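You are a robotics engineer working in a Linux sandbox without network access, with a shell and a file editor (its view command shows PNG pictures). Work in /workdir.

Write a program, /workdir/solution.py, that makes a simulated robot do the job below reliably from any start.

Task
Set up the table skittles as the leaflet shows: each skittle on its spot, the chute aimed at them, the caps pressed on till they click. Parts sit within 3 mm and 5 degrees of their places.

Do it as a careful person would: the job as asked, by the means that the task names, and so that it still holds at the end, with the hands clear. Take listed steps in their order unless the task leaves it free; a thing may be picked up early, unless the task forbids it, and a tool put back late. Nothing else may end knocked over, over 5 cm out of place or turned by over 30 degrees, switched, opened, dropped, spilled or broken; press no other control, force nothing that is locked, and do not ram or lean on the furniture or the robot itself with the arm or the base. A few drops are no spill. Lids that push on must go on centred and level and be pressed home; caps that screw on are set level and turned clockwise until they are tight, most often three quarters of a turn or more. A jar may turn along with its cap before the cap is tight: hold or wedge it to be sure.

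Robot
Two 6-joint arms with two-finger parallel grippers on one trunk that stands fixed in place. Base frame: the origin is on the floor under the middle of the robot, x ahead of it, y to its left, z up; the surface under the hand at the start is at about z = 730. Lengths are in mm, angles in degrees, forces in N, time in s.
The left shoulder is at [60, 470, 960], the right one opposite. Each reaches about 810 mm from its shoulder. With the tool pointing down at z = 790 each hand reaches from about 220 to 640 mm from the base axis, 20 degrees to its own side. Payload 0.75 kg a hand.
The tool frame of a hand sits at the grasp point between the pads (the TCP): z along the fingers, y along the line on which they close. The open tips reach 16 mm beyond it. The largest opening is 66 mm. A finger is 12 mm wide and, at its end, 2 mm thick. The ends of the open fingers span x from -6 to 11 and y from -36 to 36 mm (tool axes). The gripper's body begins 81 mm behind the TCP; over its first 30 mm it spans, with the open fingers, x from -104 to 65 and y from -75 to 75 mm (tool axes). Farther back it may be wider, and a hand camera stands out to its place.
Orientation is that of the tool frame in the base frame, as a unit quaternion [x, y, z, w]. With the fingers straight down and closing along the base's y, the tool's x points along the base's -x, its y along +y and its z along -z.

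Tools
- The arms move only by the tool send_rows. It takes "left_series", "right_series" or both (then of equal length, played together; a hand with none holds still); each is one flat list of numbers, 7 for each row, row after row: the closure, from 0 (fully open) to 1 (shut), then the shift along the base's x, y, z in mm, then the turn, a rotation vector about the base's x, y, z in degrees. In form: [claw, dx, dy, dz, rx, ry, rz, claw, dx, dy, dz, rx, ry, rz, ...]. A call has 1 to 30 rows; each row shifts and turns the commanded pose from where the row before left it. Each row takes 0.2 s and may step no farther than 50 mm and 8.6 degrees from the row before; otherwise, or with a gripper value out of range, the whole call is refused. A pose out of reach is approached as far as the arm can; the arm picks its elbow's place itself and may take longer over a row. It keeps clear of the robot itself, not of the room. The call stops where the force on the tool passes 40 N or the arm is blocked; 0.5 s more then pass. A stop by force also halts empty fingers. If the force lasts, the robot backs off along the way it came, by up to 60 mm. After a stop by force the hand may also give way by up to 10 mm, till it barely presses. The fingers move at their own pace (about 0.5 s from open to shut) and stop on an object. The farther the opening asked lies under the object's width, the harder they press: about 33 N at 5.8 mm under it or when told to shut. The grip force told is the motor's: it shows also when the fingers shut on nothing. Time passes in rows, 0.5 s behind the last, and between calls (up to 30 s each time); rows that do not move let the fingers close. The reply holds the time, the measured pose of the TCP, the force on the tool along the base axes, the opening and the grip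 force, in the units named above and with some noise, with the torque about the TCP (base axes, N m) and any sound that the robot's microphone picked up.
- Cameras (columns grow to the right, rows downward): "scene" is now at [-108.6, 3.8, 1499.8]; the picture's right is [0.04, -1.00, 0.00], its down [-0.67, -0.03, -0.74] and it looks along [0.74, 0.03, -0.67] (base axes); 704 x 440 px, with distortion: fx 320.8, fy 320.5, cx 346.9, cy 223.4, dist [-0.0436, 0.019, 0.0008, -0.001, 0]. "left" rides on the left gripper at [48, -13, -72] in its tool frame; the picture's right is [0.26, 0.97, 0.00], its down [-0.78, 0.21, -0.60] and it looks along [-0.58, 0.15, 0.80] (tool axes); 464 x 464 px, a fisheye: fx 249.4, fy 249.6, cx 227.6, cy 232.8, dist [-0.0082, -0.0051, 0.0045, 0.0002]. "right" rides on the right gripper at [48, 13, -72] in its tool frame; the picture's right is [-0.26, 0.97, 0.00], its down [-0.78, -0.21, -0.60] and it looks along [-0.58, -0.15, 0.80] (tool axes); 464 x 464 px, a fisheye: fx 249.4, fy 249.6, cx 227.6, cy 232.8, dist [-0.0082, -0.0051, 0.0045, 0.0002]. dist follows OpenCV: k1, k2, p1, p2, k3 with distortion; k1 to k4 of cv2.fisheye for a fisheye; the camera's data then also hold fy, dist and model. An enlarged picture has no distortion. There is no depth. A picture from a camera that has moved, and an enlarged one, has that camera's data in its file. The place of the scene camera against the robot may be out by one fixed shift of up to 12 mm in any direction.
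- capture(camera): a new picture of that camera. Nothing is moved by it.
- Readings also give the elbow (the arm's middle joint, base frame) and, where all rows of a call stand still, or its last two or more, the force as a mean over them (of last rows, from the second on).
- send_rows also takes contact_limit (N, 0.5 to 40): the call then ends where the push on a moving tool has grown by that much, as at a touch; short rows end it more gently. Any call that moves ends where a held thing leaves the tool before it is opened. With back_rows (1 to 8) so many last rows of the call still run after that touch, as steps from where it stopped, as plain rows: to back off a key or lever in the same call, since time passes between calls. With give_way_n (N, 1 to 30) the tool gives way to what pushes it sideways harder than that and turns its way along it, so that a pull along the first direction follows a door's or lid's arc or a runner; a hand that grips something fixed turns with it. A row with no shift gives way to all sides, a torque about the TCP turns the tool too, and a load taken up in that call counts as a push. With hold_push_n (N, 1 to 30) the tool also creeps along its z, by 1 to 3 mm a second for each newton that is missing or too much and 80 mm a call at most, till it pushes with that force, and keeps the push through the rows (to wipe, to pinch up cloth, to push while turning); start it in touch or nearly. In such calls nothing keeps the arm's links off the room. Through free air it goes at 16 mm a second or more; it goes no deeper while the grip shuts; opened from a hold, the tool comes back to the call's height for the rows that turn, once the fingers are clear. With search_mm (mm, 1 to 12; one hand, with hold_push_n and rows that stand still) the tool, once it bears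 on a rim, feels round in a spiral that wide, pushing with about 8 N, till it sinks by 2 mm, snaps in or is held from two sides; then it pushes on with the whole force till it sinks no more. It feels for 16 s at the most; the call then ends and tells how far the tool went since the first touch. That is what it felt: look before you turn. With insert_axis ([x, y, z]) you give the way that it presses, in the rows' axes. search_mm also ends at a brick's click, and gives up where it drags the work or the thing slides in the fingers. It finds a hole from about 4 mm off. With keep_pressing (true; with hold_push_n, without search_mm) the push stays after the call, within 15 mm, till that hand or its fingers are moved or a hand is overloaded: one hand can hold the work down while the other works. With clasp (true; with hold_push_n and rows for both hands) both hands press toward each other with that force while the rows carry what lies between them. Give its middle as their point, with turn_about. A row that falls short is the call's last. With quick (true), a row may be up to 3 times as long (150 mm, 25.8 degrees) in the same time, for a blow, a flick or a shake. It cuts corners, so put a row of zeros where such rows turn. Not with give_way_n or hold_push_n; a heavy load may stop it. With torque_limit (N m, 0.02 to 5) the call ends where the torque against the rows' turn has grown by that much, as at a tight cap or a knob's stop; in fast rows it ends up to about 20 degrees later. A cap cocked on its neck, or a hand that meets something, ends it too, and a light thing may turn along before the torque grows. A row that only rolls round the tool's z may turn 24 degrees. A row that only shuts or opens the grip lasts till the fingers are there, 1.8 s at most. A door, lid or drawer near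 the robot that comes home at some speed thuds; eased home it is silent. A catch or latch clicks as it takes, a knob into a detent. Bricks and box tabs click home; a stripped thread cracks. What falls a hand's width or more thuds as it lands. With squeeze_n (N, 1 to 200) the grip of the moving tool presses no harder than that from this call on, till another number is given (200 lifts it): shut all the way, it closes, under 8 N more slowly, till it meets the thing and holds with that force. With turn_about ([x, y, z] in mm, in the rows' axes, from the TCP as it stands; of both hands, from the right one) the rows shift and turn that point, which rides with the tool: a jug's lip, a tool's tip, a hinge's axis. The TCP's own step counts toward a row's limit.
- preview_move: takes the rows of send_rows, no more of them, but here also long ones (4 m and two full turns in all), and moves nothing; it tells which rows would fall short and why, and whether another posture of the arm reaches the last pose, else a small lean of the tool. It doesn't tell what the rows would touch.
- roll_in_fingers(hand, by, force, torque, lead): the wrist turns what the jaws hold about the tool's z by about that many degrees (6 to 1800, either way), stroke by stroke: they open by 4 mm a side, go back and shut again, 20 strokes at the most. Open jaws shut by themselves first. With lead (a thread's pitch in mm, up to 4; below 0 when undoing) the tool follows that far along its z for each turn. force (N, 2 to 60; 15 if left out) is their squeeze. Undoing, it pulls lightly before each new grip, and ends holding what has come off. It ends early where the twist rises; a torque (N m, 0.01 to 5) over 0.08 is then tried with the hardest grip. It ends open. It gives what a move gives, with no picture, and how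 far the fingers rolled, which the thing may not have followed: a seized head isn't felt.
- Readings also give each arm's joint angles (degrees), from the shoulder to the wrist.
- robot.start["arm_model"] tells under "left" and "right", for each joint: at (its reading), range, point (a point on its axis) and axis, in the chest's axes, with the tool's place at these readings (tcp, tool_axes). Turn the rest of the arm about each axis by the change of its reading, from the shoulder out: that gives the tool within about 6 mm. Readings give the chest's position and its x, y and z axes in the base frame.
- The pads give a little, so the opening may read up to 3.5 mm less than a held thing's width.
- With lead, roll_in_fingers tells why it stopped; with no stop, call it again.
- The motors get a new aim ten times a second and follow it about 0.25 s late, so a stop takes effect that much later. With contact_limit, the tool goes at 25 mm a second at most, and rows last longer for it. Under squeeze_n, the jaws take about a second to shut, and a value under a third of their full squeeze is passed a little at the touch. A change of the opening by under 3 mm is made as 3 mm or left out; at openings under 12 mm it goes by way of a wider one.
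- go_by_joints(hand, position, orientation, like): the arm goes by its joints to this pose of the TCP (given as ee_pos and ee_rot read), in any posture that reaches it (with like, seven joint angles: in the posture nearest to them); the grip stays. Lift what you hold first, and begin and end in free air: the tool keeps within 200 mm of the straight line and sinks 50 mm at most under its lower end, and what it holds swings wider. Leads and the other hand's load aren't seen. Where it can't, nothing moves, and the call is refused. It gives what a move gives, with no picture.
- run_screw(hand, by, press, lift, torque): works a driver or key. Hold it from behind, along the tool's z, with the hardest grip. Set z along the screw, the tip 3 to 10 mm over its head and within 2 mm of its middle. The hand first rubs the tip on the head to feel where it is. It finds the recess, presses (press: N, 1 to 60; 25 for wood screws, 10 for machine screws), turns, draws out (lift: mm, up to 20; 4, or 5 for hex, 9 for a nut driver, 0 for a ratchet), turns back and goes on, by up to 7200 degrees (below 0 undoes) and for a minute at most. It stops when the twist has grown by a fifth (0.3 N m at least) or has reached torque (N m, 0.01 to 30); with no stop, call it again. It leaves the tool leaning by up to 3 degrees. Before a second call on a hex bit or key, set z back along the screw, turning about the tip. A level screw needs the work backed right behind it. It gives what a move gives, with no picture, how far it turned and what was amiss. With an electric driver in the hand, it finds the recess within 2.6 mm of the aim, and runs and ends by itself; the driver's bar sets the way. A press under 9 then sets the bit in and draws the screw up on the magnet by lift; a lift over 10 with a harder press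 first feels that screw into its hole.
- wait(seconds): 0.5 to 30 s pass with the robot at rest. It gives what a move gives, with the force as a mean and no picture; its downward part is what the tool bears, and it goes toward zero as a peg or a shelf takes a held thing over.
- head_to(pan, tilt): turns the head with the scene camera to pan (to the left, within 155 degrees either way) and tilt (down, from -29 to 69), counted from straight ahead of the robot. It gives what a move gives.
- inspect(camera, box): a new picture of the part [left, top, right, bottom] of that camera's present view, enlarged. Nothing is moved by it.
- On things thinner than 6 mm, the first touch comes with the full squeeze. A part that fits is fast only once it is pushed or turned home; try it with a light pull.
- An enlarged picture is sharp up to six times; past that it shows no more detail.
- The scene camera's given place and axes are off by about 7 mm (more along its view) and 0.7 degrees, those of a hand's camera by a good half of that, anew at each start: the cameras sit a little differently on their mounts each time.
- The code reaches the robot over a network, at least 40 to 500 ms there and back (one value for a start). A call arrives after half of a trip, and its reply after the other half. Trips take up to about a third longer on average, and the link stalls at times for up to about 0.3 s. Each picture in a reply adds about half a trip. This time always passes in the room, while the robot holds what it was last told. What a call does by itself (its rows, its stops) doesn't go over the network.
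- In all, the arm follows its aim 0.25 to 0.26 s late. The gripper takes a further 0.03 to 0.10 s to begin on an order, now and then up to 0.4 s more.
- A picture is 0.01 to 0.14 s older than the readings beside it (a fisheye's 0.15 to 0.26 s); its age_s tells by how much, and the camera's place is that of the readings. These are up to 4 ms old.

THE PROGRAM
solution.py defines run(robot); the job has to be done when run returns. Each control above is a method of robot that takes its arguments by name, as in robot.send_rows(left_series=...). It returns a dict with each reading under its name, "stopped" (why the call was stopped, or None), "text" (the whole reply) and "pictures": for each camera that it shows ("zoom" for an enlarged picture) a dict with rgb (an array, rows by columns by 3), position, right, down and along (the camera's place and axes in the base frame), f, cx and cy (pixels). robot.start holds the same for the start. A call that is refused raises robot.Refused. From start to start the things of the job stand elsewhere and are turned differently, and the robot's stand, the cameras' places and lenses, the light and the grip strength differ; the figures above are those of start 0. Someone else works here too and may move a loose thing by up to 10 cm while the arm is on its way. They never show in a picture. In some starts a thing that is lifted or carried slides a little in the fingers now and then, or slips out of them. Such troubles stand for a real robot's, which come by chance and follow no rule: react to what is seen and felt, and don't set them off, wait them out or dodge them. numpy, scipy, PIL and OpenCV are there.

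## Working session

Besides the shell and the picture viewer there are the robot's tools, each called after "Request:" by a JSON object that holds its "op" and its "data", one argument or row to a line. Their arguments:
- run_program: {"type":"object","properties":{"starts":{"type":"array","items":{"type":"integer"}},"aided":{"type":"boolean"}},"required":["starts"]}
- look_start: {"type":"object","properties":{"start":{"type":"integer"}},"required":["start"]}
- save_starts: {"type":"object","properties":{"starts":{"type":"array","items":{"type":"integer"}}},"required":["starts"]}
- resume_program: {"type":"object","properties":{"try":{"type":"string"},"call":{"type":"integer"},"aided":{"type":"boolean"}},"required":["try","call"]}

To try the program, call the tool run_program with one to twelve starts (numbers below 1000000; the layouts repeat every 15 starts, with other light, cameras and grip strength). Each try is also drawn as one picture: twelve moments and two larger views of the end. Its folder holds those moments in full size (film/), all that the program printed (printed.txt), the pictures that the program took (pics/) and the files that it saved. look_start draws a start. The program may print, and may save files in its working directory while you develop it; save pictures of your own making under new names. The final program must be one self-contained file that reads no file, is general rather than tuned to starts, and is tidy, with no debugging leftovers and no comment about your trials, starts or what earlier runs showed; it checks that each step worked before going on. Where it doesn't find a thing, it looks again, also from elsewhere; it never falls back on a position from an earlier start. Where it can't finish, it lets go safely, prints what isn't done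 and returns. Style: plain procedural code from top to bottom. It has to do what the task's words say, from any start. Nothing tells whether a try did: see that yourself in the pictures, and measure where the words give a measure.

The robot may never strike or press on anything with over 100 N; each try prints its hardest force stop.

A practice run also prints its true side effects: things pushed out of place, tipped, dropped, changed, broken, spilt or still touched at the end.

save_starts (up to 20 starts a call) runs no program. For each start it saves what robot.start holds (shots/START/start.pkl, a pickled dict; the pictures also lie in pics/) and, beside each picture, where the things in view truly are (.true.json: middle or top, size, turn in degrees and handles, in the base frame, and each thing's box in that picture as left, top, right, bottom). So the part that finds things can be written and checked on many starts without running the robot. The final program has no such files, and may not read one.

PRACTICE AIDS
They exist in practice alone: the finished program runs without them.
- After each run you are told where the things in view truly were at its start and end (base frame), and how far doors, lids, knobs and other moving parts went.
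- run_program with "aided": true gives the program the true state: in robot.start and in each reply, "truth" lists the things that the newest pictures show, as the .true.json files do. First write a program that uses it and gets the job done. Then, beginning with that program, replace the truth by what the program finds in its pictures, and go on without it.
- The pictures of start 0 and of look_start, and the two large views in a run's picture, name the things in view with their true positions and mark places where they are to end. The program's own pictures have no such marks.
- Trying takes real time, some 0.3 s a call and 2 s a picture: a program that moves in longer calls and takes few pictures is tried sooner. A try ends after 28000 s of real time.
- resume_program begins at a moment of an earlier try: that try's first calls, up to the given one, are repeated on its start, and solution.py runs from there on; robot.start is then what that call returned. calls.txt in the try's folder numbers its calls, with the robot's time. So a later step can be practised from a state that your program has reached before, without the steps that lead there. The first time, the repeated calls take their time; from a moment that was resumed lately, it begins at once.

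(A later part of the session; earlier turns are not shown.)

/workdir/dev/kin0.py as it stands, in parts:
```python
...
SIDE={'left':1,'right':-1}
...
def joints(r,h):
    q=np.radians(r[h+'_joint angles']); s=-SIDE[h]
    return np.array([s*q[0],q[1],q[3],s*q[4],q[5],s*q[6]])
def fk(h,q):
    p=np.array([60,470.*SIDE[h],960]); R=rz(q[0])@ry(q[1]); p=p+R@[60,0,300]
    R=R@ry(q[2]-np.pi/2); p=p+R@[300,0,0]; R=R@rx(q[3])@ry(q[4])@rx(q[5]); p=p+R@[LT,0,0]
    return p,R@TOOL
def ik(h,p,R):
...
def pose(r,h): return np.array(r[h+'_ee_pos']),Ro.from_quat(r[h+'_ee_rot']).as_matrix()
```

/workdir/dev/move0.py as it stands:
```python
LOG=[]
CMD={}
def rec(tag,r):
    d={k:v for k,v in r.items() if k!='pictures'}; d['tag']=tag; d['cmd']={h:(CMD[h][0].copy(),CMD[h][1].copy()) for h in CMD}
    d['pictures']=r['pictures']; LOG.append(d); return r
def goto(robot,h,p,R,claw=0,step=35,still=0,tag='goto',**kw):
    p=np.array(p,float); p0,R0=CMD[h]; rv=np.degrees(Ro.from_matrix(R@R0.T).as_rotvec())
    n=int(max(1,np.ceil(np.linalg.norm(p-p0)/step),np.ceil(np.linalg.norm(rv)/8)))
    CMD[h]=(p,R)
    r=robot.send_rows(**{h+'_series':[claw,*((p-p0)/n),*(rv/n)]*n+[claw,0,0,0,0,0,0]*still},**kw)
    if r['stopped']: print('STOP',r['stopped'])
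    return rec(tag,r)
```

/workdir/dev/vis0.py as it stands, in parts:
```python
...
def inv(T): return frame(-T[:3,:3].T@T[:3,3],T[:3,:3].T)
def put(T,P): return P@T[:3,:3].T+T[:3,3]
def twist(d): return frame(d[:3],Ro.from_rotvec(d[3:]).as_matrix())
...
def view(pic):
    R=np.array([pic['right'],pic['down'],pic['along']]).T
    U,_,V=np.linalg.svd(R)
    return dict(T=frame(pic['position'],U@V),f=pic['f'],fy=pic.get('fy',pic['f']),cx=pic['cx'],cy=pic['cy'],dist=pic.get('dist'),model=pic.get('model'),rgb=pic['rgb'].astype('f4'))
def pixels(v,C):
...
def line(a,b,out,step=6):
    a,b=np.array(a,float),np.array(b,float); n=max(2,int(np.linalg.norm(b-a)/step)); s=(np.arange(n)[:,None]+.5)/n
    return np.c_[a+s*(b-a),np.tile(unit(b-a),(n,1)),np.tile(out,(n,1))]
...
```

View /workdir/v/a.png

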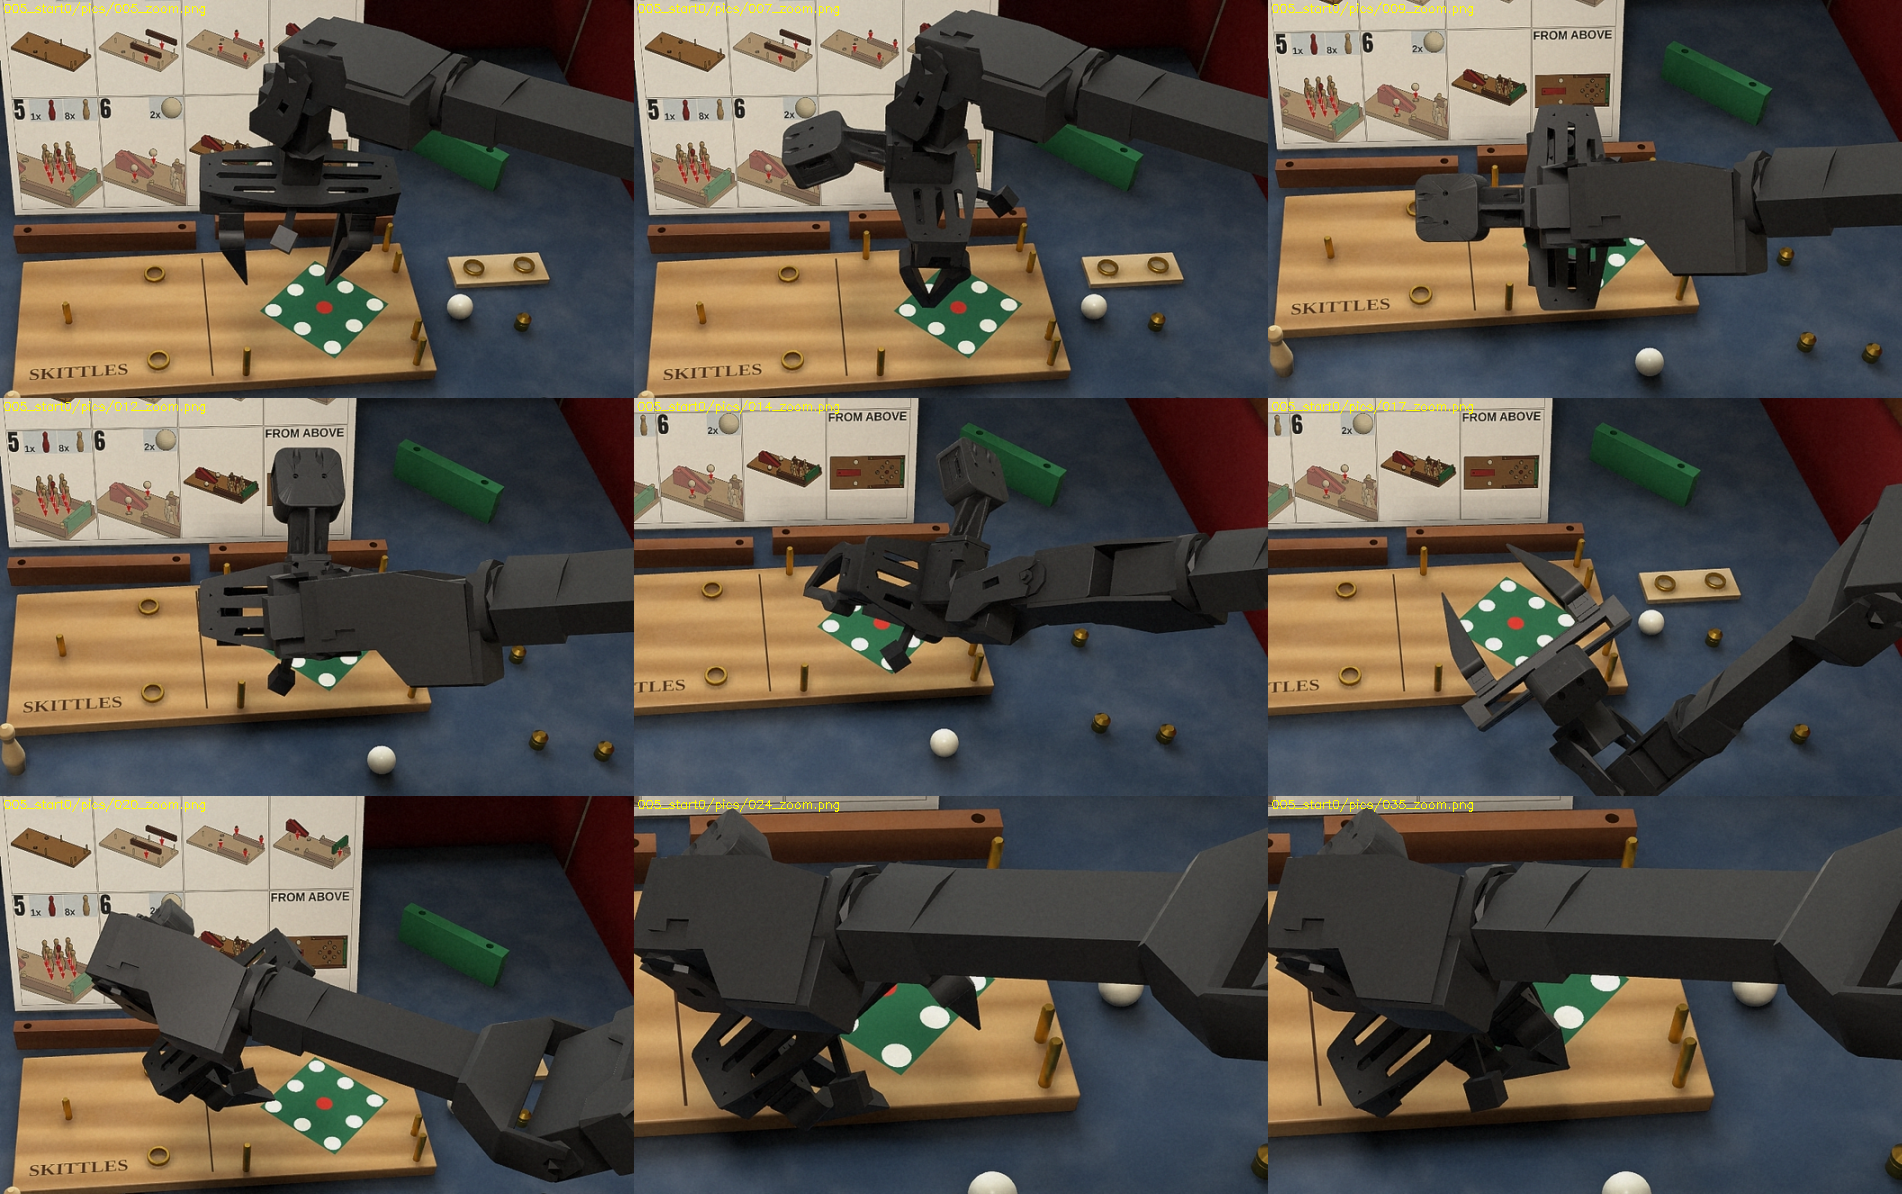

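View /workdir/v/b.png

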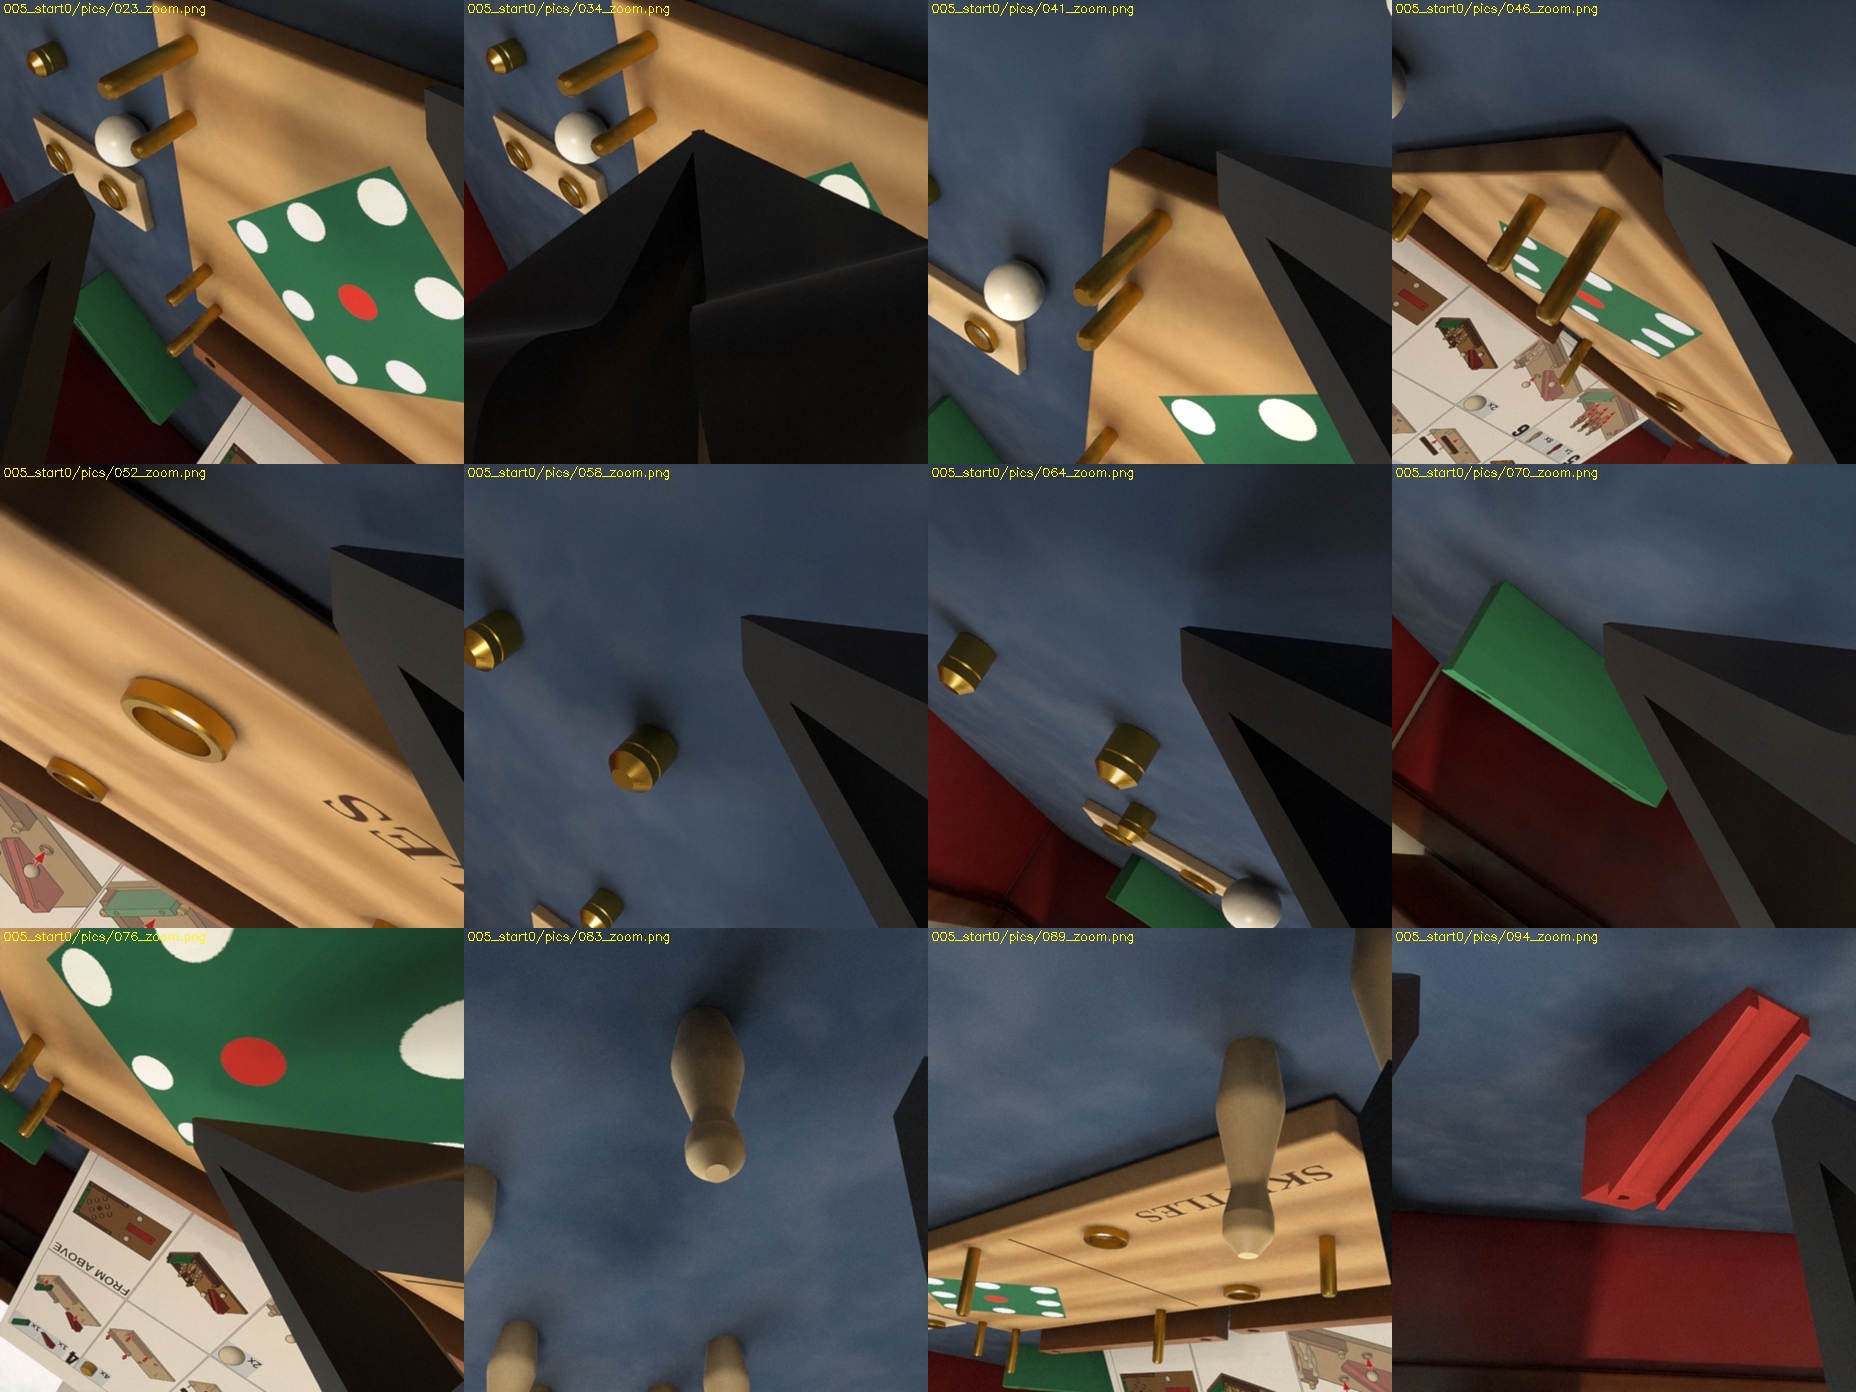

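```bash
cd /workdir
python3 - <<'E'
import pickle,cv2,numpy as np
L=pickle.load(open('runs/005_start0/log.pkl','rb'))
ims=[]
for i,d in enumerate(L):
    if d['tag']=='fingraw': ims.append(d['pictures']['right']['rgb']); print(i)
o=[]
for im in (ims[0],ims[2]):
    im=(255*(im[120:464,:,::-1]/255.)**.5).astype('u1'); im=cv2.resize(im,None,fx=3,fy=3,interpolation=cv2.INTER_CUBIC)
    for x in range(0,464,50): cv2.line(im,(x*3+1,0),(x*3+1,12),(0,0,255)); cv2.putText(im,str(x),(x*3,25),0,.5,(0,0,255))
    for y in range(150,464,50): cv2.line(im,(0,(y-120)*3+1),(12,(y-120)*3+1),(0,0,255)); cv2.putText(im,str(y),(14,(y-120)*3),0,.5,(0,0,255))
    o.append(im)
cv2.imwrite('v/a.png',o[0]); cv2.imwrite('v/b.png',o[1])
E
```

```text
17
21
24
27
```

View /workdir/v/a.png

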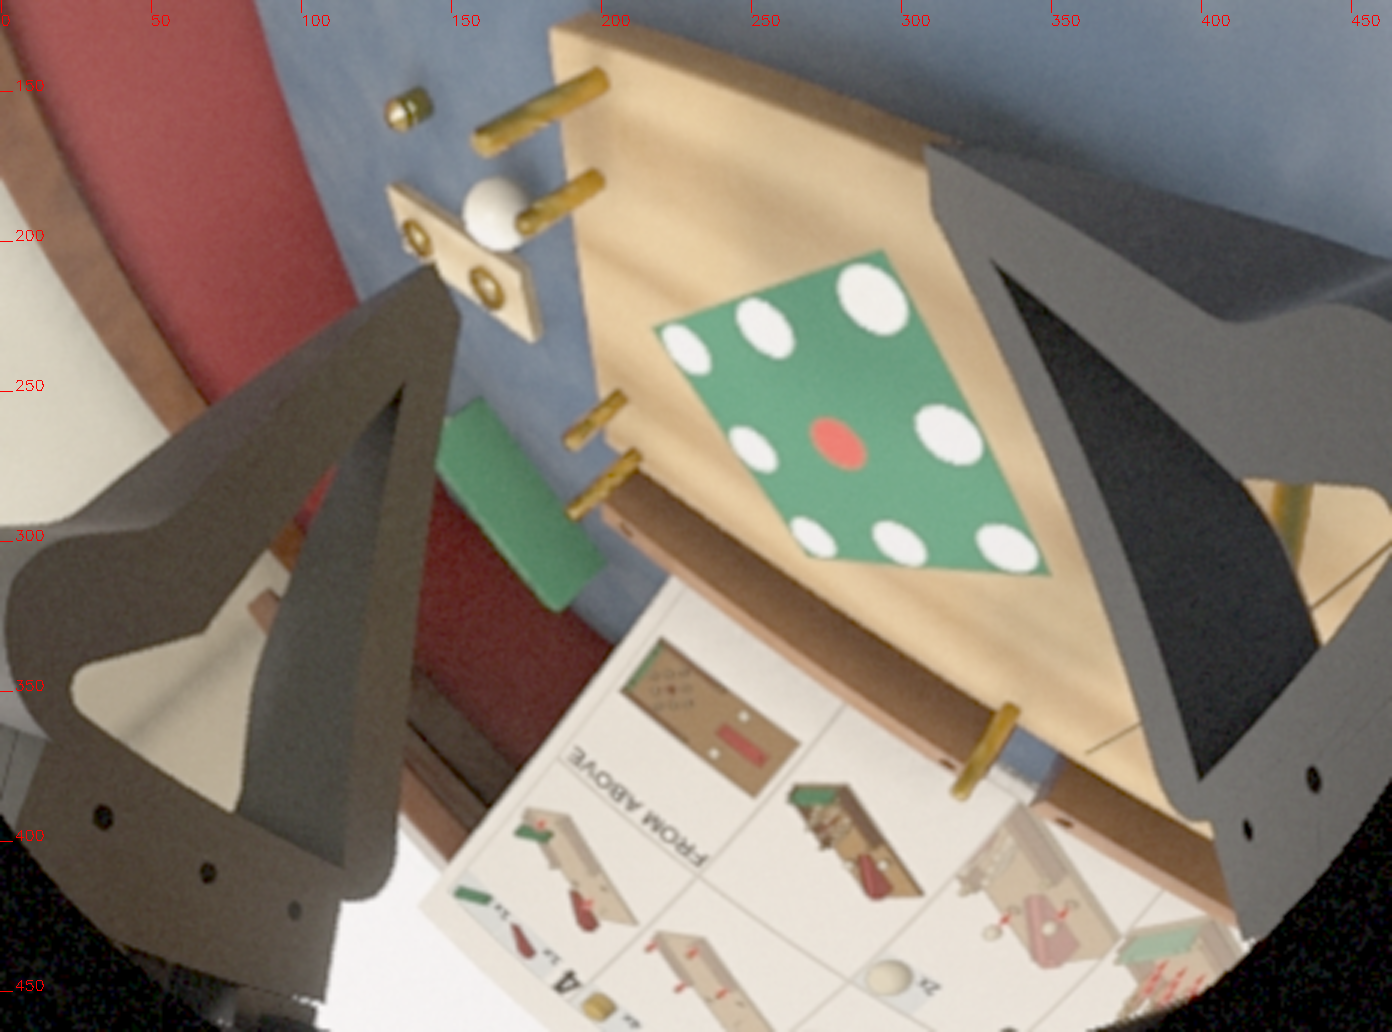

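View /workdir/v/b.png

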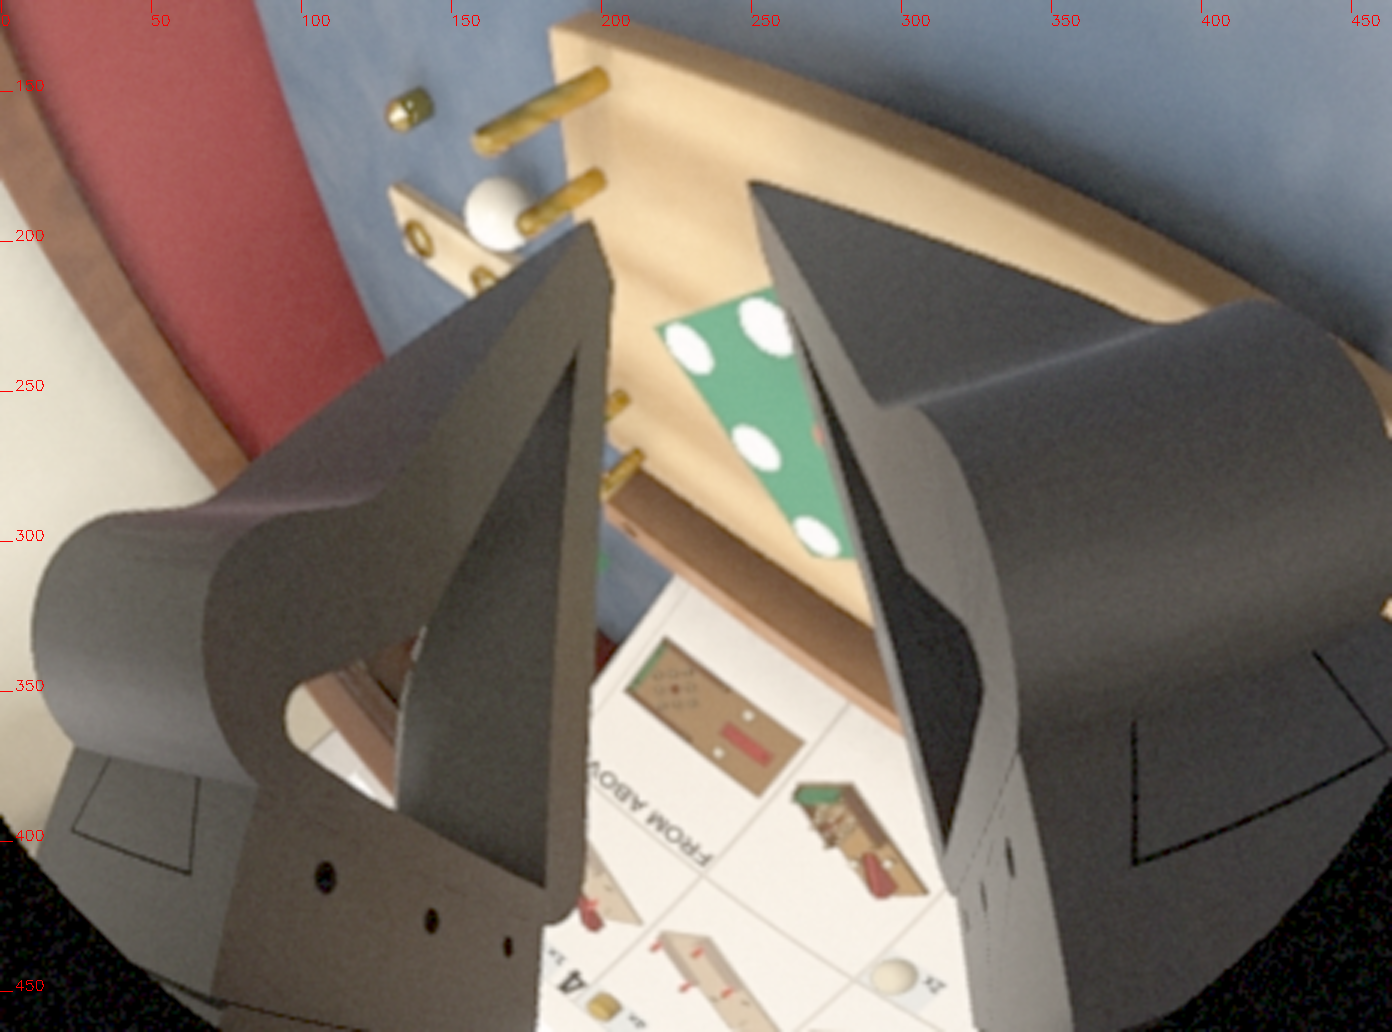

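```bash
cd /workdir; cat > dev/t4.py <<'E'
import sys; sys.path.insert(0,'dev')
from kin0 import *; from vis0 import *
from scipy.optimize import least_squares
np.set_printoptions(suppress=True,linewidth=200)
L=pickle.load(open('runs/005_start0/log.pkl','rb'))
v=view(L[17]['pictures']['right'])
M=twist(np.array([48.0377,13.2705,-73.2657,-0.4492,-0.583,1.7597]))
P={'tipf':[(437,264),(594,220),(926,146),(749,183)],'tipb':[(461,318),(613,283),(934,215),None],'apex':[(403,384),(578,345),(992,258),(785,310)],
'notch':[(152,527),(378,502),(1225,322),(880,407)],'hb':[(343,866),(546,888),(1200,778),(948,858)],'s1':[(103,817),(325,877),None,None],'s2':[(208,873),(431,920),(1314,779),(1009,858)],'s3':[(294,910),(508,946),(1248,829),(984,895)],
'nout':[(65,520),(205,502),None,(1160,323)],'bend':[(392,870),(584,895),(1168,790),None],'hook':[(70,690),(284,715),None,(983,690)]}
def res(x):
    T=M@twist(np.r_[0,0,0,x[:3]]); T[1,3]+=x[3]; o=[]
    for k,(n,U) in enumerate(P.items()):
        p=x[4+3*k:7+3*k]
        for u,s,w in zip(U,(-1,-1,1,1),(66,20.1,66,20.1)):
            if u: o+=list(pixels(v,put(inv(T),np.array([p[0],s*(p[1]+w/2),p[2]])))-[(u[0]-1)/3,(u[1]-1)/3+120])
    return np.r_[o,x[:3]/.01]
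s=least_squares(res,np.r_[np.zeros(4),np.tile([0,0,-20.],len(P))],loss='soft_l1')
print(np.degrees(s.x[:3]),s.x[3],np.std(res(s.x)))
for k,n in enumerate(P): print(n,s.x[4+3*k:7+3*k].round(1))
E
python3 dev/t4.py
```

```text
[-0.00818807  0.17559816 -0.31770292] -1.0787659231112539 1.7704768482740239
tipf [ 8.   0.2 11.9]
tipb [-1.2  0.2 11. ]
apex [ 2.9  1.5 -7.9]
notch [ 19.3   5.8 -43.5]
hb [-17.3   7.3 -60. ]
s1 [ 11.8   8.1 -66.7]
s2 [ -2.5   9.6 -66.2]
s3 [-14.1   9.1 -66.2]
nout [ 18.6  24.8 -41. ]
bend [-26.2   7.4 -58.1]
hook [ 19.    7.3 -59.7]
```

```bash
cd /workdir; cat > dev/t5.py <<'E'
import sys; sys.path.insert(0,'dev')
from kin0 import *; from vis0 import *
np.set_printoptions(suppress=True,linewidth=200)
L=pickle.load(open('runs/004_start0/log.pkl','rb'))
def jac(h,q):
    p,R=fk(h,q); J=[]
    for e in np.eye(6)*1e-5:
        p2,R2=fk(h,q+e); J.append(np.r_[(p2-p)/1e3,Ro.from_matrix(R2@R.T).as_rotvec()]/1e-5)
    return np.array(J).T
for h in SIDE:
    E=[];TT=[];prev=None;DD=[]
    for d in L:
        if h+'_ee_pos' not in d: continue
        qc=ik(h,*d['cmd'][h]); q=ik(h,*pose(d,h))
        if qc is None or q is None: continue
        if prev is not None and np.abs(qc-prev).max()>1e-6:
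            tau=jac(h,q).T@np.r_[d[h+'_wrist_force'],d[h+'_wrist_torque']]
            E.append(q-qc);TT.append(tau)
            if d['tag']=='goto': DD.append((qc-prev,q-qc,q))
        prev=qc
    E=np.array(E);TT=np.array(TT)
    print(h,'K',((E*TT).sum(0)/(E*E).sum(0)).round(1),[round(np.corrcoef(E[:,j],TT[:,j])[0,1],2) for j in range(6)])
    A=np.degrees(np.array(DD))
    for j in range(6):
        print(j,[(s,A[A[:,0,j]*s>2,1,j].mean().round(2),A[A[:,0,j]*s>2,1,j].std().round(2)) for s in(1,-1)])
    if h=='right':
        for a in A[:16]: print(a[0].round(),a[1].round(2),a[2].round())
E
python3 dev/t5.py
```

```text
left K [  1.   -2.6  39.8  -0.5 -40.    0.1] [np.float64(-0.01), np.float64(-0.38), np.float64(0.6), np.float64(-0.06), np.float64(-0.44), np.float64(0.07)]
0 [(1, np.float64(-0.05), np.float64(0.21)), (-1, np.float64(0.3), np.float64(0.21))]
1 [(1, np.float64(-0.25), np.float64(1.1)), (-1, np.float64(1.62), np.float64(0.68))]
2 [(1, np.float64(-0.17), np.float64(0.72)), (-1, np.float64(1.16), np.float64(1.33))]
3 [(1, np.float64(-0.48), np.float64(0.62)), (-1, np.float64(0.01), np.float64(0.69))]
4 [(1, np.float64(-0.18), np.float64(0.93)), (-1, np.float64(-0.08), np.float64(0.48))]
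5 [(1, np.float64(0.07), np.float64(0.38)), (-1, np.float64(0.09), np.float64(0.48))]
right K [ 14.5   1.5  27.3  -0.4 -14.4  -0.1] [np.float64(0.19), np.float64(0.07), np.float64(0.51), np.float64(-0.01), np.float64(-0.22), np.float64(-0.08)]
0 [(1, np.float64(-0.24), np.float64(0.3)), (-1, np.float64(-0.05), np.float64(0.39))]
1 [(1, np.float64(-0.74), np.float64(0.55)), (-1, np.float64(1.22), np.float64(0.46))]
2 [(1, np.float64(-0.0), np.float64(0.5)), (-1, np.float64(0.85), np.float64(1.2))]
3 [(1, np.float64(0.17), np.float64(1.1)), (-1, np.float64(1.16), np.float64(1.2))]
4 [(1, np.float64(-0.11), np.float64(1.05)), (-1, np.float64(0.43), np.float64(0.56))]
5 [(1, np.float64(-0.23), np.float64(1.4)), (-1, np.float64(-0.73), np.float64(1.03))]
[-11.   0.  22.   0. -38. -11.] [-0.03 -0.6  -0.49  0.7   0.6  -0.44] [35. 28. 90.  1. 47. 34.]
[ 12.  32. -61.  -2.  33. -73.] [-0.4   0.61 -1.88  1.59  1.84 -0.19] [ 47.  61.  27.   0.  81. -39.]
[-17. -28.  49.   5. -37. 118.] [ 0.47  1.76 -0.16 -1.24  0.19  1.44] [30. 34. 78.  2. 43. 80.]
[ 17.  12. -22.  -4.  32. -49.] [-0.31 -1.03  1.44  0.38 -0.83  0.09] [46. 44. 57. -0. 74. 30.]
[-18. -30.  45.  18. -20.   3.] [ 0.35  1.2  -0.55 -0.39  0.24  0.6 ] [ 28.  16. 101.  16.  55.  34.]
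[ -9.   5.  -5.   4.  -4. -77.] [-0.38 -0.62 -0.01  1.11  1.46 -0.58] [ 18.  20.  97.  22.  52. -45.]
[ 20.  -2.   7.   1.  -7. 108.] [ 0.18  0.6   0.03 -1.39  0.21  1.49] [ 39.  18. 104.  20.  44.  65.]
[-13.   6. -18. -11.  11. -59.] [-0.2  -0.97  0.74  1.    0.34 -0.47] [25. 23. 86. 11. 55.  5.]
[ 23.  14. -22.  -7.  18. -22.] [-0.6  -1.05  1.48  1.33 -0.19 -0.34] [ 48.  37.  65.   5.  73. -18.]
[-19. -37.  61.  -8. -48. -14.] [-0.47  0.67 -0.69  4.    1.77 -4.16] [ 29.   1. 123.  -0.  27. -36.]
[  2.   5.  -3. -23.   5.  40.] [-0.58 -1.26  0.3   3.19  0.21 -3.35] [ 30.   4. 121. -24.  31.   5.]
[ 14.  26. -48.  27.  40. -51.] [-0.7  -0.33 -0.3   1.34  1.3  -0.71] [ 44.  31.  73.   1.  72. -43.]
[-20.  11. -13.  20.  -8. 112.] [ 0.42 -0.71  0.88 -0.89  0.05  0.84] [25. 41. 61. 18. 63. 70.]
[ 21.  17. -32. -35.   8.  -7.] [ 0.01 -0.67  1.71 -0.39 -1.08  0.59] [ 45.  58.  30. -16.  70.  63.]
[-23. -28.  46.  10.  -8.  -2.] [ 0.37  1.62  0.1  -0.51 -0.29  0.65] [23. 32. 74. -6. 63. 61.]
[ 4.  1.  4.  3. -2. 22.] [ 0.32  0.11 -0.12 -1.15  0.38  0.81] [26. 32. 78. -3. 61. 84.]
```

```bash
cd /workdir; cat > dev/t5.py <<'E'
import sys; sys.path.insert(0,'dev')
from kin0 import *; from vis0 import *
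np.set_printoptions(suppress=True,linewidth=200)
L=pickle.load(open('runs/004_start0/log.pkl','rb'))
h='right'; prev=None
for i,d in enumerate(L[90:135]):
    if h+'_ee_pos' not in d: continue
    p,R=pose(d,h); pc,Rc=d['cmd'][h]; qc=ik(h,pc,Rc); q=joints(d,h)
    if prev is not None: print(round(d['time_s']-t,1),np.degrees(qc-prev).round(),np.degrees(q-qc).round(1),(p-pc).round(1),np.degrees(Ro.from_matrix(R@Rc.T).as_rotvec()).round(1),d[h+'_wrist_force'],d[h+'_wrist_torque'])
    prev=qc; t=d['time_s']
print(d['text'] if 0 else L[94]['text'][-400:])
E
python3 dev/t5.py
```

```text
0.7 [ 0. -0. -0. -0.  0.  0.] [-0.1 -0.1  0.3  0.3 -0.2 -0.2] [-1.6 -0.9 -0.7] [ 0.   0.1 -0.1] [2.4, 1.5, -0.4] [0.0, 0.04, 0.03]
3.1 [ 12.  32. -61.  -2.  33. -73.] [-0.3  0.7 -2.1  1.5  2.  -0.1] [-1.5 -0.   3.2] [ 0.7  1.5 -0.2] [-3.9, -3.9, -0.8] [0.08, -0.04, -0.02]
4.4 [-17. -28.  49.   5. -37. 118.] [ 0.5  1.8 -0.2 -1.2  0.1  1.4] [ -2.8   0.5 -17.2] [-1.4  1.3 -0.4] [4.3, 2.6, -0.9] [-0.06, 0.06, -0.01]
2.8 [ 17.  12. -22.  -4.  32. -49.] [-0.3 -1.   1.3  0.3 -0.7  0.1] [-0.1 -2.7  2.5] [ 0.6 -0.  -0.5] [-4.0, -5.0, -1.0] [0.08, 0.0, -0.02]
1.8 [-18. -30.  45.  18. -20.   3.] [ 0.4  1.3 -0.8 -0.4  0.5  0.7] [-0.2  1.9 -6.7] [-0.7  0.8  0. ] [4.0, 2.5, -0.5] [-0.06, 0.05, 0.05]
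2.7 [ -9.   5.  -5.   4.  -4. -77.] [-0.4 -0.6 -0.2  1.   1.5 -0.5] [-3.4 -0.3  5.3] [0.9 0.9 0.1] [-3.8, -0.3, 0.5] [-0.01, -0.05, -0.03]
3.2 [ 20.  -2.   7.   1.  -7. 108.] [ 0.2  0.6 -0.1 -1.5  0.2  1.5] [-1.  -2.7 -6.1] [-1.3  0.5 -0.4] [3.1, 2.7, -0.2] [-0.07, 0.05, 0.02]
2.4 [-13.   6. -18. -11.  11. -59.] [-0.2 -0.8  0.6  0.9  0.5 -0.4] [-4.  -0.6  4.5] [ 0.7  0.4 -0. ] [-4.0, -2.6, -0.7] [0.06, -0.06, -0.05]
2.3 [ 23.  14. -22.  -7.  18. -22.] [-0.6 -1.   1.4  1.3 -0.1 -0.4] [-2.2 -4.4  2.2] [ 0.7  1.1 -0.5] [-3.5, -3.9, -0.7] [0.08, -0.05, -0.04]
2.2 [-19. -37.  61.  -8. -48. -14.] [-0.5  0.8 -0.8  3.8  1.9 -3.9] [-2.9  1.2 -3.9] [0.2 2.2 0.8] [4.3, 2.3, -0.6] [-0.03, 0.1, 0.02]
1.5 [  2.   5.  -3. -23.   5.  40.] [-0.6 -1.2  0.1  3.2  0.2 -3.4] [-3.  -1.   5.1] [1.  0.5 0.4] [-2.3, -1.3, -0.1] [0.05, -0.04, 0.03]
2.2 [ 14.  26. -48.  27.  40. -51.] [-0.7 -0.2 -0.6  1.3  1.5 -0.7] [-0.7 -3.3  4.2] [ 0.4  1.3 -0.3] [-3.4, -3.6, 0.6] [0.03, -0.1, 0.01]
4.5 [-20.  11. -13.  20.  -8. 112.] [ 0.4 -0.7  0.9 -0.8 -0.   0.8] [-4.1 -0.   1.1] [-0.8  0.1 -0.2] [-5.8, -1.9, 0.4] [-0.01, 0.11, -0.01]
2.0 [ 21.  17. -32. -35.   8.  -7.] [-0.  -0.7  1.8 -0.3 -1.2  0.6] [-0.  -1.1 -1.7] [-0.  -0.2 -0.2] [-5.9, -6.6, 0.1] [0.02, 0.0, 0.03]
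2.4 [-23. -28.  46.  10.  -8.  -2.] [ 0.4  1.7  0.  -0.5 -0.3  0.6] [ -1.5   1.5 -15.4] [-0.9  1.1 -0.1] [5.1, 2.2, 0.2] [-0.02, -0.01, 0.0]
1.5 [ 4.  1.  4.  3. -2. 22.] [ 0.3  0.3 -0.3 -1.1  0.5  0.8] [-0.4 -0.9 -0.4] [-1.  -0.1 -0.1] [2.5, 0.9, 0.5] [-0.04, 0.06, 0.0]
3.7 [ 22. -11.  22.  -4. -24. -86.] [-0.7  1.1  0.1  1.8  0.7 -1.8] [ -1.3  -5.  -10. ] [-0.6  1.9 -0.1] [2.9, 4.1, -1.2] [-0.06, 0.05, 0.0]
2.5 [ -9.  30. -60.  -6.  38.  48.] [ 0.1 -1.3  2.4  0.  -1.4  0. ] [-3.   0.3  1.1] [ 0.2 -0.2  0.3] [-6.4, -4.0, -0.8] [0.07, -0.05, 0.01]
2.0 [-16.  -1.   9.  15.  -0.  25.] [ 0.4 -0.3  1.3 -0.7 -1.   0. ] [-2.6 -0.1 -4.3] [-0.6 -0.1  0.2] [3.4, 2.1, 0.9] [-0.04, -0.02, 0.01]
2.4 [  2. -25.  46.  -8. -36. -44.] [-0.2  1.2  0.1  1.   0.3 -0.8] [ -3.9  -0.7 -11.7] [-0.2  1.7  0.1] [4.3, 1.9, -0.8] [-0.05, 0.07, -0.01]
2.2 [ 20.  24. -51.  -1.  34.  17.] [-0.1 -1.   2.  -0.  -1.3 -0.3] [-0.9 -2.3 -0.5] [ 0.1 -0.3  0.2] [-4.9, -5.0, -0.4] [0.05, -0.05, 0.02]
2.3 [-11. -35.  66.   6. -27.  -2.] [ 0.4  0.7  0.2 -0.3  0.1  0.5] [-3.6  0.7 -5.8] [-0.6  0.8  0.1] [3.0, 2.2, -0.4] [-0.02, 0.1, 0.03]
ce: [-3.9, -3.9, -0.8]
right_wrist_torque: [0.08, -0.04, -0.02]
right_opening: 66.0
right_gripper_force: 0.0
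right_joint angles: [46.6, 61.1, 0.0, 27.2, -0.1, 81.5, -39.1]
right_elbow: [260.0, -258.0, 1052.9]
right joints allow a turn about the tool's z of: [210.0, -130.0]
chest position: [-0.0, 0.2, 960.0]
chest axes: [[1.0, 0.0, 0.0], [0.0, 1.0, 0.0], [0.0, 0.0, 1.0]]
head pan, tilt: [2.2, 42.1]
```

```bash
cd /workdir; cat > dev/t5.py <<'E'
import sys; sys.path.insert(0,'dev')
from kin0 import *; from vis0 import *
from scipy.optimize import least_squares
np.set_printoptions(suppress=True,linewidth=200)
L=pickle.load(open('runs/004_start0/log.pkl','rb'))
def jac(h,q):
    p,R=fk(h,q); J=[]
    for e in np.eye(6)*1e-5:
        p2,R2=fk(h,q+e); J.append(np.r_[(p2-p)/1e3,Ro.from_matrix(R2@R.T).as_rotvec()]/1e-5)
    return np.array(J).T
for h in SIDE:
    S=[];prev=None
    for d in L:
        if h+'_ee_pos' not in d: continue
        pc,Rc=d['cmd'][h]
        if prev is not None and np.abs(pc-prev[0]).max()>10:
            q=joints(d,h); J=jac(h,q); qc=ik(h,pc,Rc)
            rv=Ro.from_matrix(Rc@prev[1].T).as_rotvec()
            qb=ik(h,pc-.15*(pc-prev[0]),Ro.from_rotvec(-.15*rv).as_matrix()@Rc)
            S.append((pc,Rc,q,J.T@np.r_[d[h+'_wrist_force'],d[h+'_wrist_torque']],qc-qb))
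        prev=(pc,Rc)
    TT=np.array([s[3] for s in S]); dirs=np.array([s[4] for s in S]); Q=np.array([s[2] for s in S])
    def E(x): return np.array([s[2]-ik(h,s[0]+x[:3],Ro.from_rotvec(x[3:6]).as_matrix()@s[1]) for s in S])
    def res(x): return np.degrees(E(x)-TT*x[6:12]).ravel()
    x=least_squares(res,np.zeros(12)).x
    print(h,x[:3].round(1),np.degrees(x[3:6]).round(2),'K',(1/x[6:]).round(1),res(x).reshape(-1,6).std(0).round(2))
    e=np.degrees(E(x))
    for j in range(6):
        print(j,[(s,float(e[dirs[:,j]*s>.005,j].mean().round(2)),float(e[dirs[:,j]*s>.005,j].std().round(2)),float(TT[dirs[:,j]*s>.005,j].mean().round(2)),float(TT[dirs[:,j]*s>.005,j].std().round(2))) for s in(1,-1)])
    k=np.argsort(Q[:,1]); print(np.c_[np.degrees(Q[k,1]),np.degrees(dirs[k,1]),e[k,1],TT[k,1],np.degrees(dirs[k,2]),e[k,2],TT[k,2]].round(1)[::2])
E
python3 dev/t5.py
```

```text
left [ 1.8  2.5 -5.9] [0.25 0.46 0.21] K [-1112.6  -115.6   106.9  -304.8  -205.     15. ] [0.28 1.18 0.97 0.71 0.7  0.42]
0 [(1, -0.39, 0.21, -0.1, 0.36), (-1, -0.07, 0.25, 0.13, 0.5)]
1 [(1, -0.92, 0.57, 0.62, 0.32), (-1, 1.25, 0.49, -0.21, 0.35)]
2 [(1, -0.5, 0.83, -1.42, 0.3), (-1, 0.95, 1.08, 1.53, 0.48)]
3 [(1, -0.14, 0.73, -0.04, 0.13), (-1, 0.23, 0.7, 0.04, 0.09)]
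4 [(1, -0.06, 0.93, 0.74, 0.95), (-1, 0.14, 0.52, -0.54, 0.99)]
5 [(1, -0.06, 0.35, -0.01, 0.02), (-1, -0.13, 0.51, 0.01, 0.02)]
[[-21.4  -2.6   0.4  -0.3   0.4  -2.4  -1.1]
 [ 19.1  -2.9   0.6   0.3   4.3  -0.3  -1.1]
 [ 31.8  -1.9   1.5   0.    4.1  -0.3  -1.6]
 [ 37.9   2.   -1.1   1.   -3.8   1.2   2. ]
 [ 40.9  -1.8   2.   -0.1   3.7  -0.7  -1.5]
 [ 42.1  -1.3   1.   -0.4   3.6   0.3  -2. ]
 [ 42.8   0.1   0.1  -0.6  -0.1  -0.   -0.1]
 [ 43.3   0.6  -0.6   0.6  -0.2   0.5   1.3]
 [ 46.1   0.1   1.1   0.1   0.6   0.4  -1.3]
 [ 46.4   3.4  -0.8   0.4  -6.5   1.    1.7]
 [ 47.3  -0.7   1.   -1.1   2.1  -1.9  -1.3]
 [ 47.7   2.3  -0.4   0.6  -4.    0.1   1.6]
 [ 50.4   1.2  -1.3   1.1  -2.5   1.6   2. ]
 [ 52.5   0.2   2.7   1.7  -1.2  -1.8   1.3]
 [ 54.5   3.7  -1.    0.8  -6.5   1.5   1.7]
 [ 64.6  -1.4   2.   -0.3   4.8  -0.5  -0.9]]
right [-2.6 -1.  -3. ] [-0.07  0.95  0.25] K [ 344.2 -970.3  219.   -91.7 -357.5  -17.3] [0.36 1.06 0.94 1.04 0.89 0.96]
0 [(1, -0.12, 0.32, -0.16, 0.28), (-1, 0.11, 0.38, 0.12, 0.34)]
1 [(1, -0.75, 0.58, 0.42, 0.42), (-1, 1.23, 0.49, 0.22, 0.33)]
2 [(1, -0.3, 0.55, -1.1, 0.29), (-1, 0.31, 1.22, 1.34, 0.42)]
3 [(1, -0.22, 1.17, 0.01, 0.06), (-1, 0.14, 0.92, -0.03, 0.1)]
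4 [(1, -0.4, 1.06, 0.83, 0.7), (-1, -0.04, 0.51, -0.49, 0.53)]
5 [(1, 0.37, 1.15, 0.0, 0.02), (-1, 0.11, 0.8, 0.0, 0.02)]
[[-15.6  -4.8   1.    0.6  -1.2  -0.8   0.5]
 [  4.    0.9  -1.3   0.1  -0.7  -0.    0.9]
 [ 16.4  -3.6   1.    0.    4.8  -0.9  -1.3]
 [ 19.6   1.   -0.9  -0.1  -1.   -0.3   1. ]
 [ 23.3   1.1  -1.    0.5  -2.7   0.4   1.5]
 [ 25.2  -3.1   1.    0.1   5.6   0.   -1.2]
 [ 27.8   0.9  -0.7  -0.5   2.2  -0.8  -0.5]
 [ 32.2   0.2   0.1  -0.4   0.6  -0.4  -0.9]
 [ 34.5  -1.8   1.7   0.2   2.7  -0.4  -1.1]
 [ 36.7   3.3  -1.1   0.6  -5.7   1.    1.5]
 [ 39.3   2.2  -0.7   0.3  -2.3   0.7   1.3]
 [ 44.    3.   -1.1   1.   -5.3   0.9   1.9]
 [ 45.    6.   -1.3   0.6 -10.7   1.7   1.7]
 [ 47.3   6.4  -1.    0.5 -12.8   1.5   1.5]
 [ 49.1   7.8  -1.2   0.7 -15.8   1.9   1.7]
 [ 58.    4.7  -0.3   0.4  -8.4   0.8   1.4]]
```

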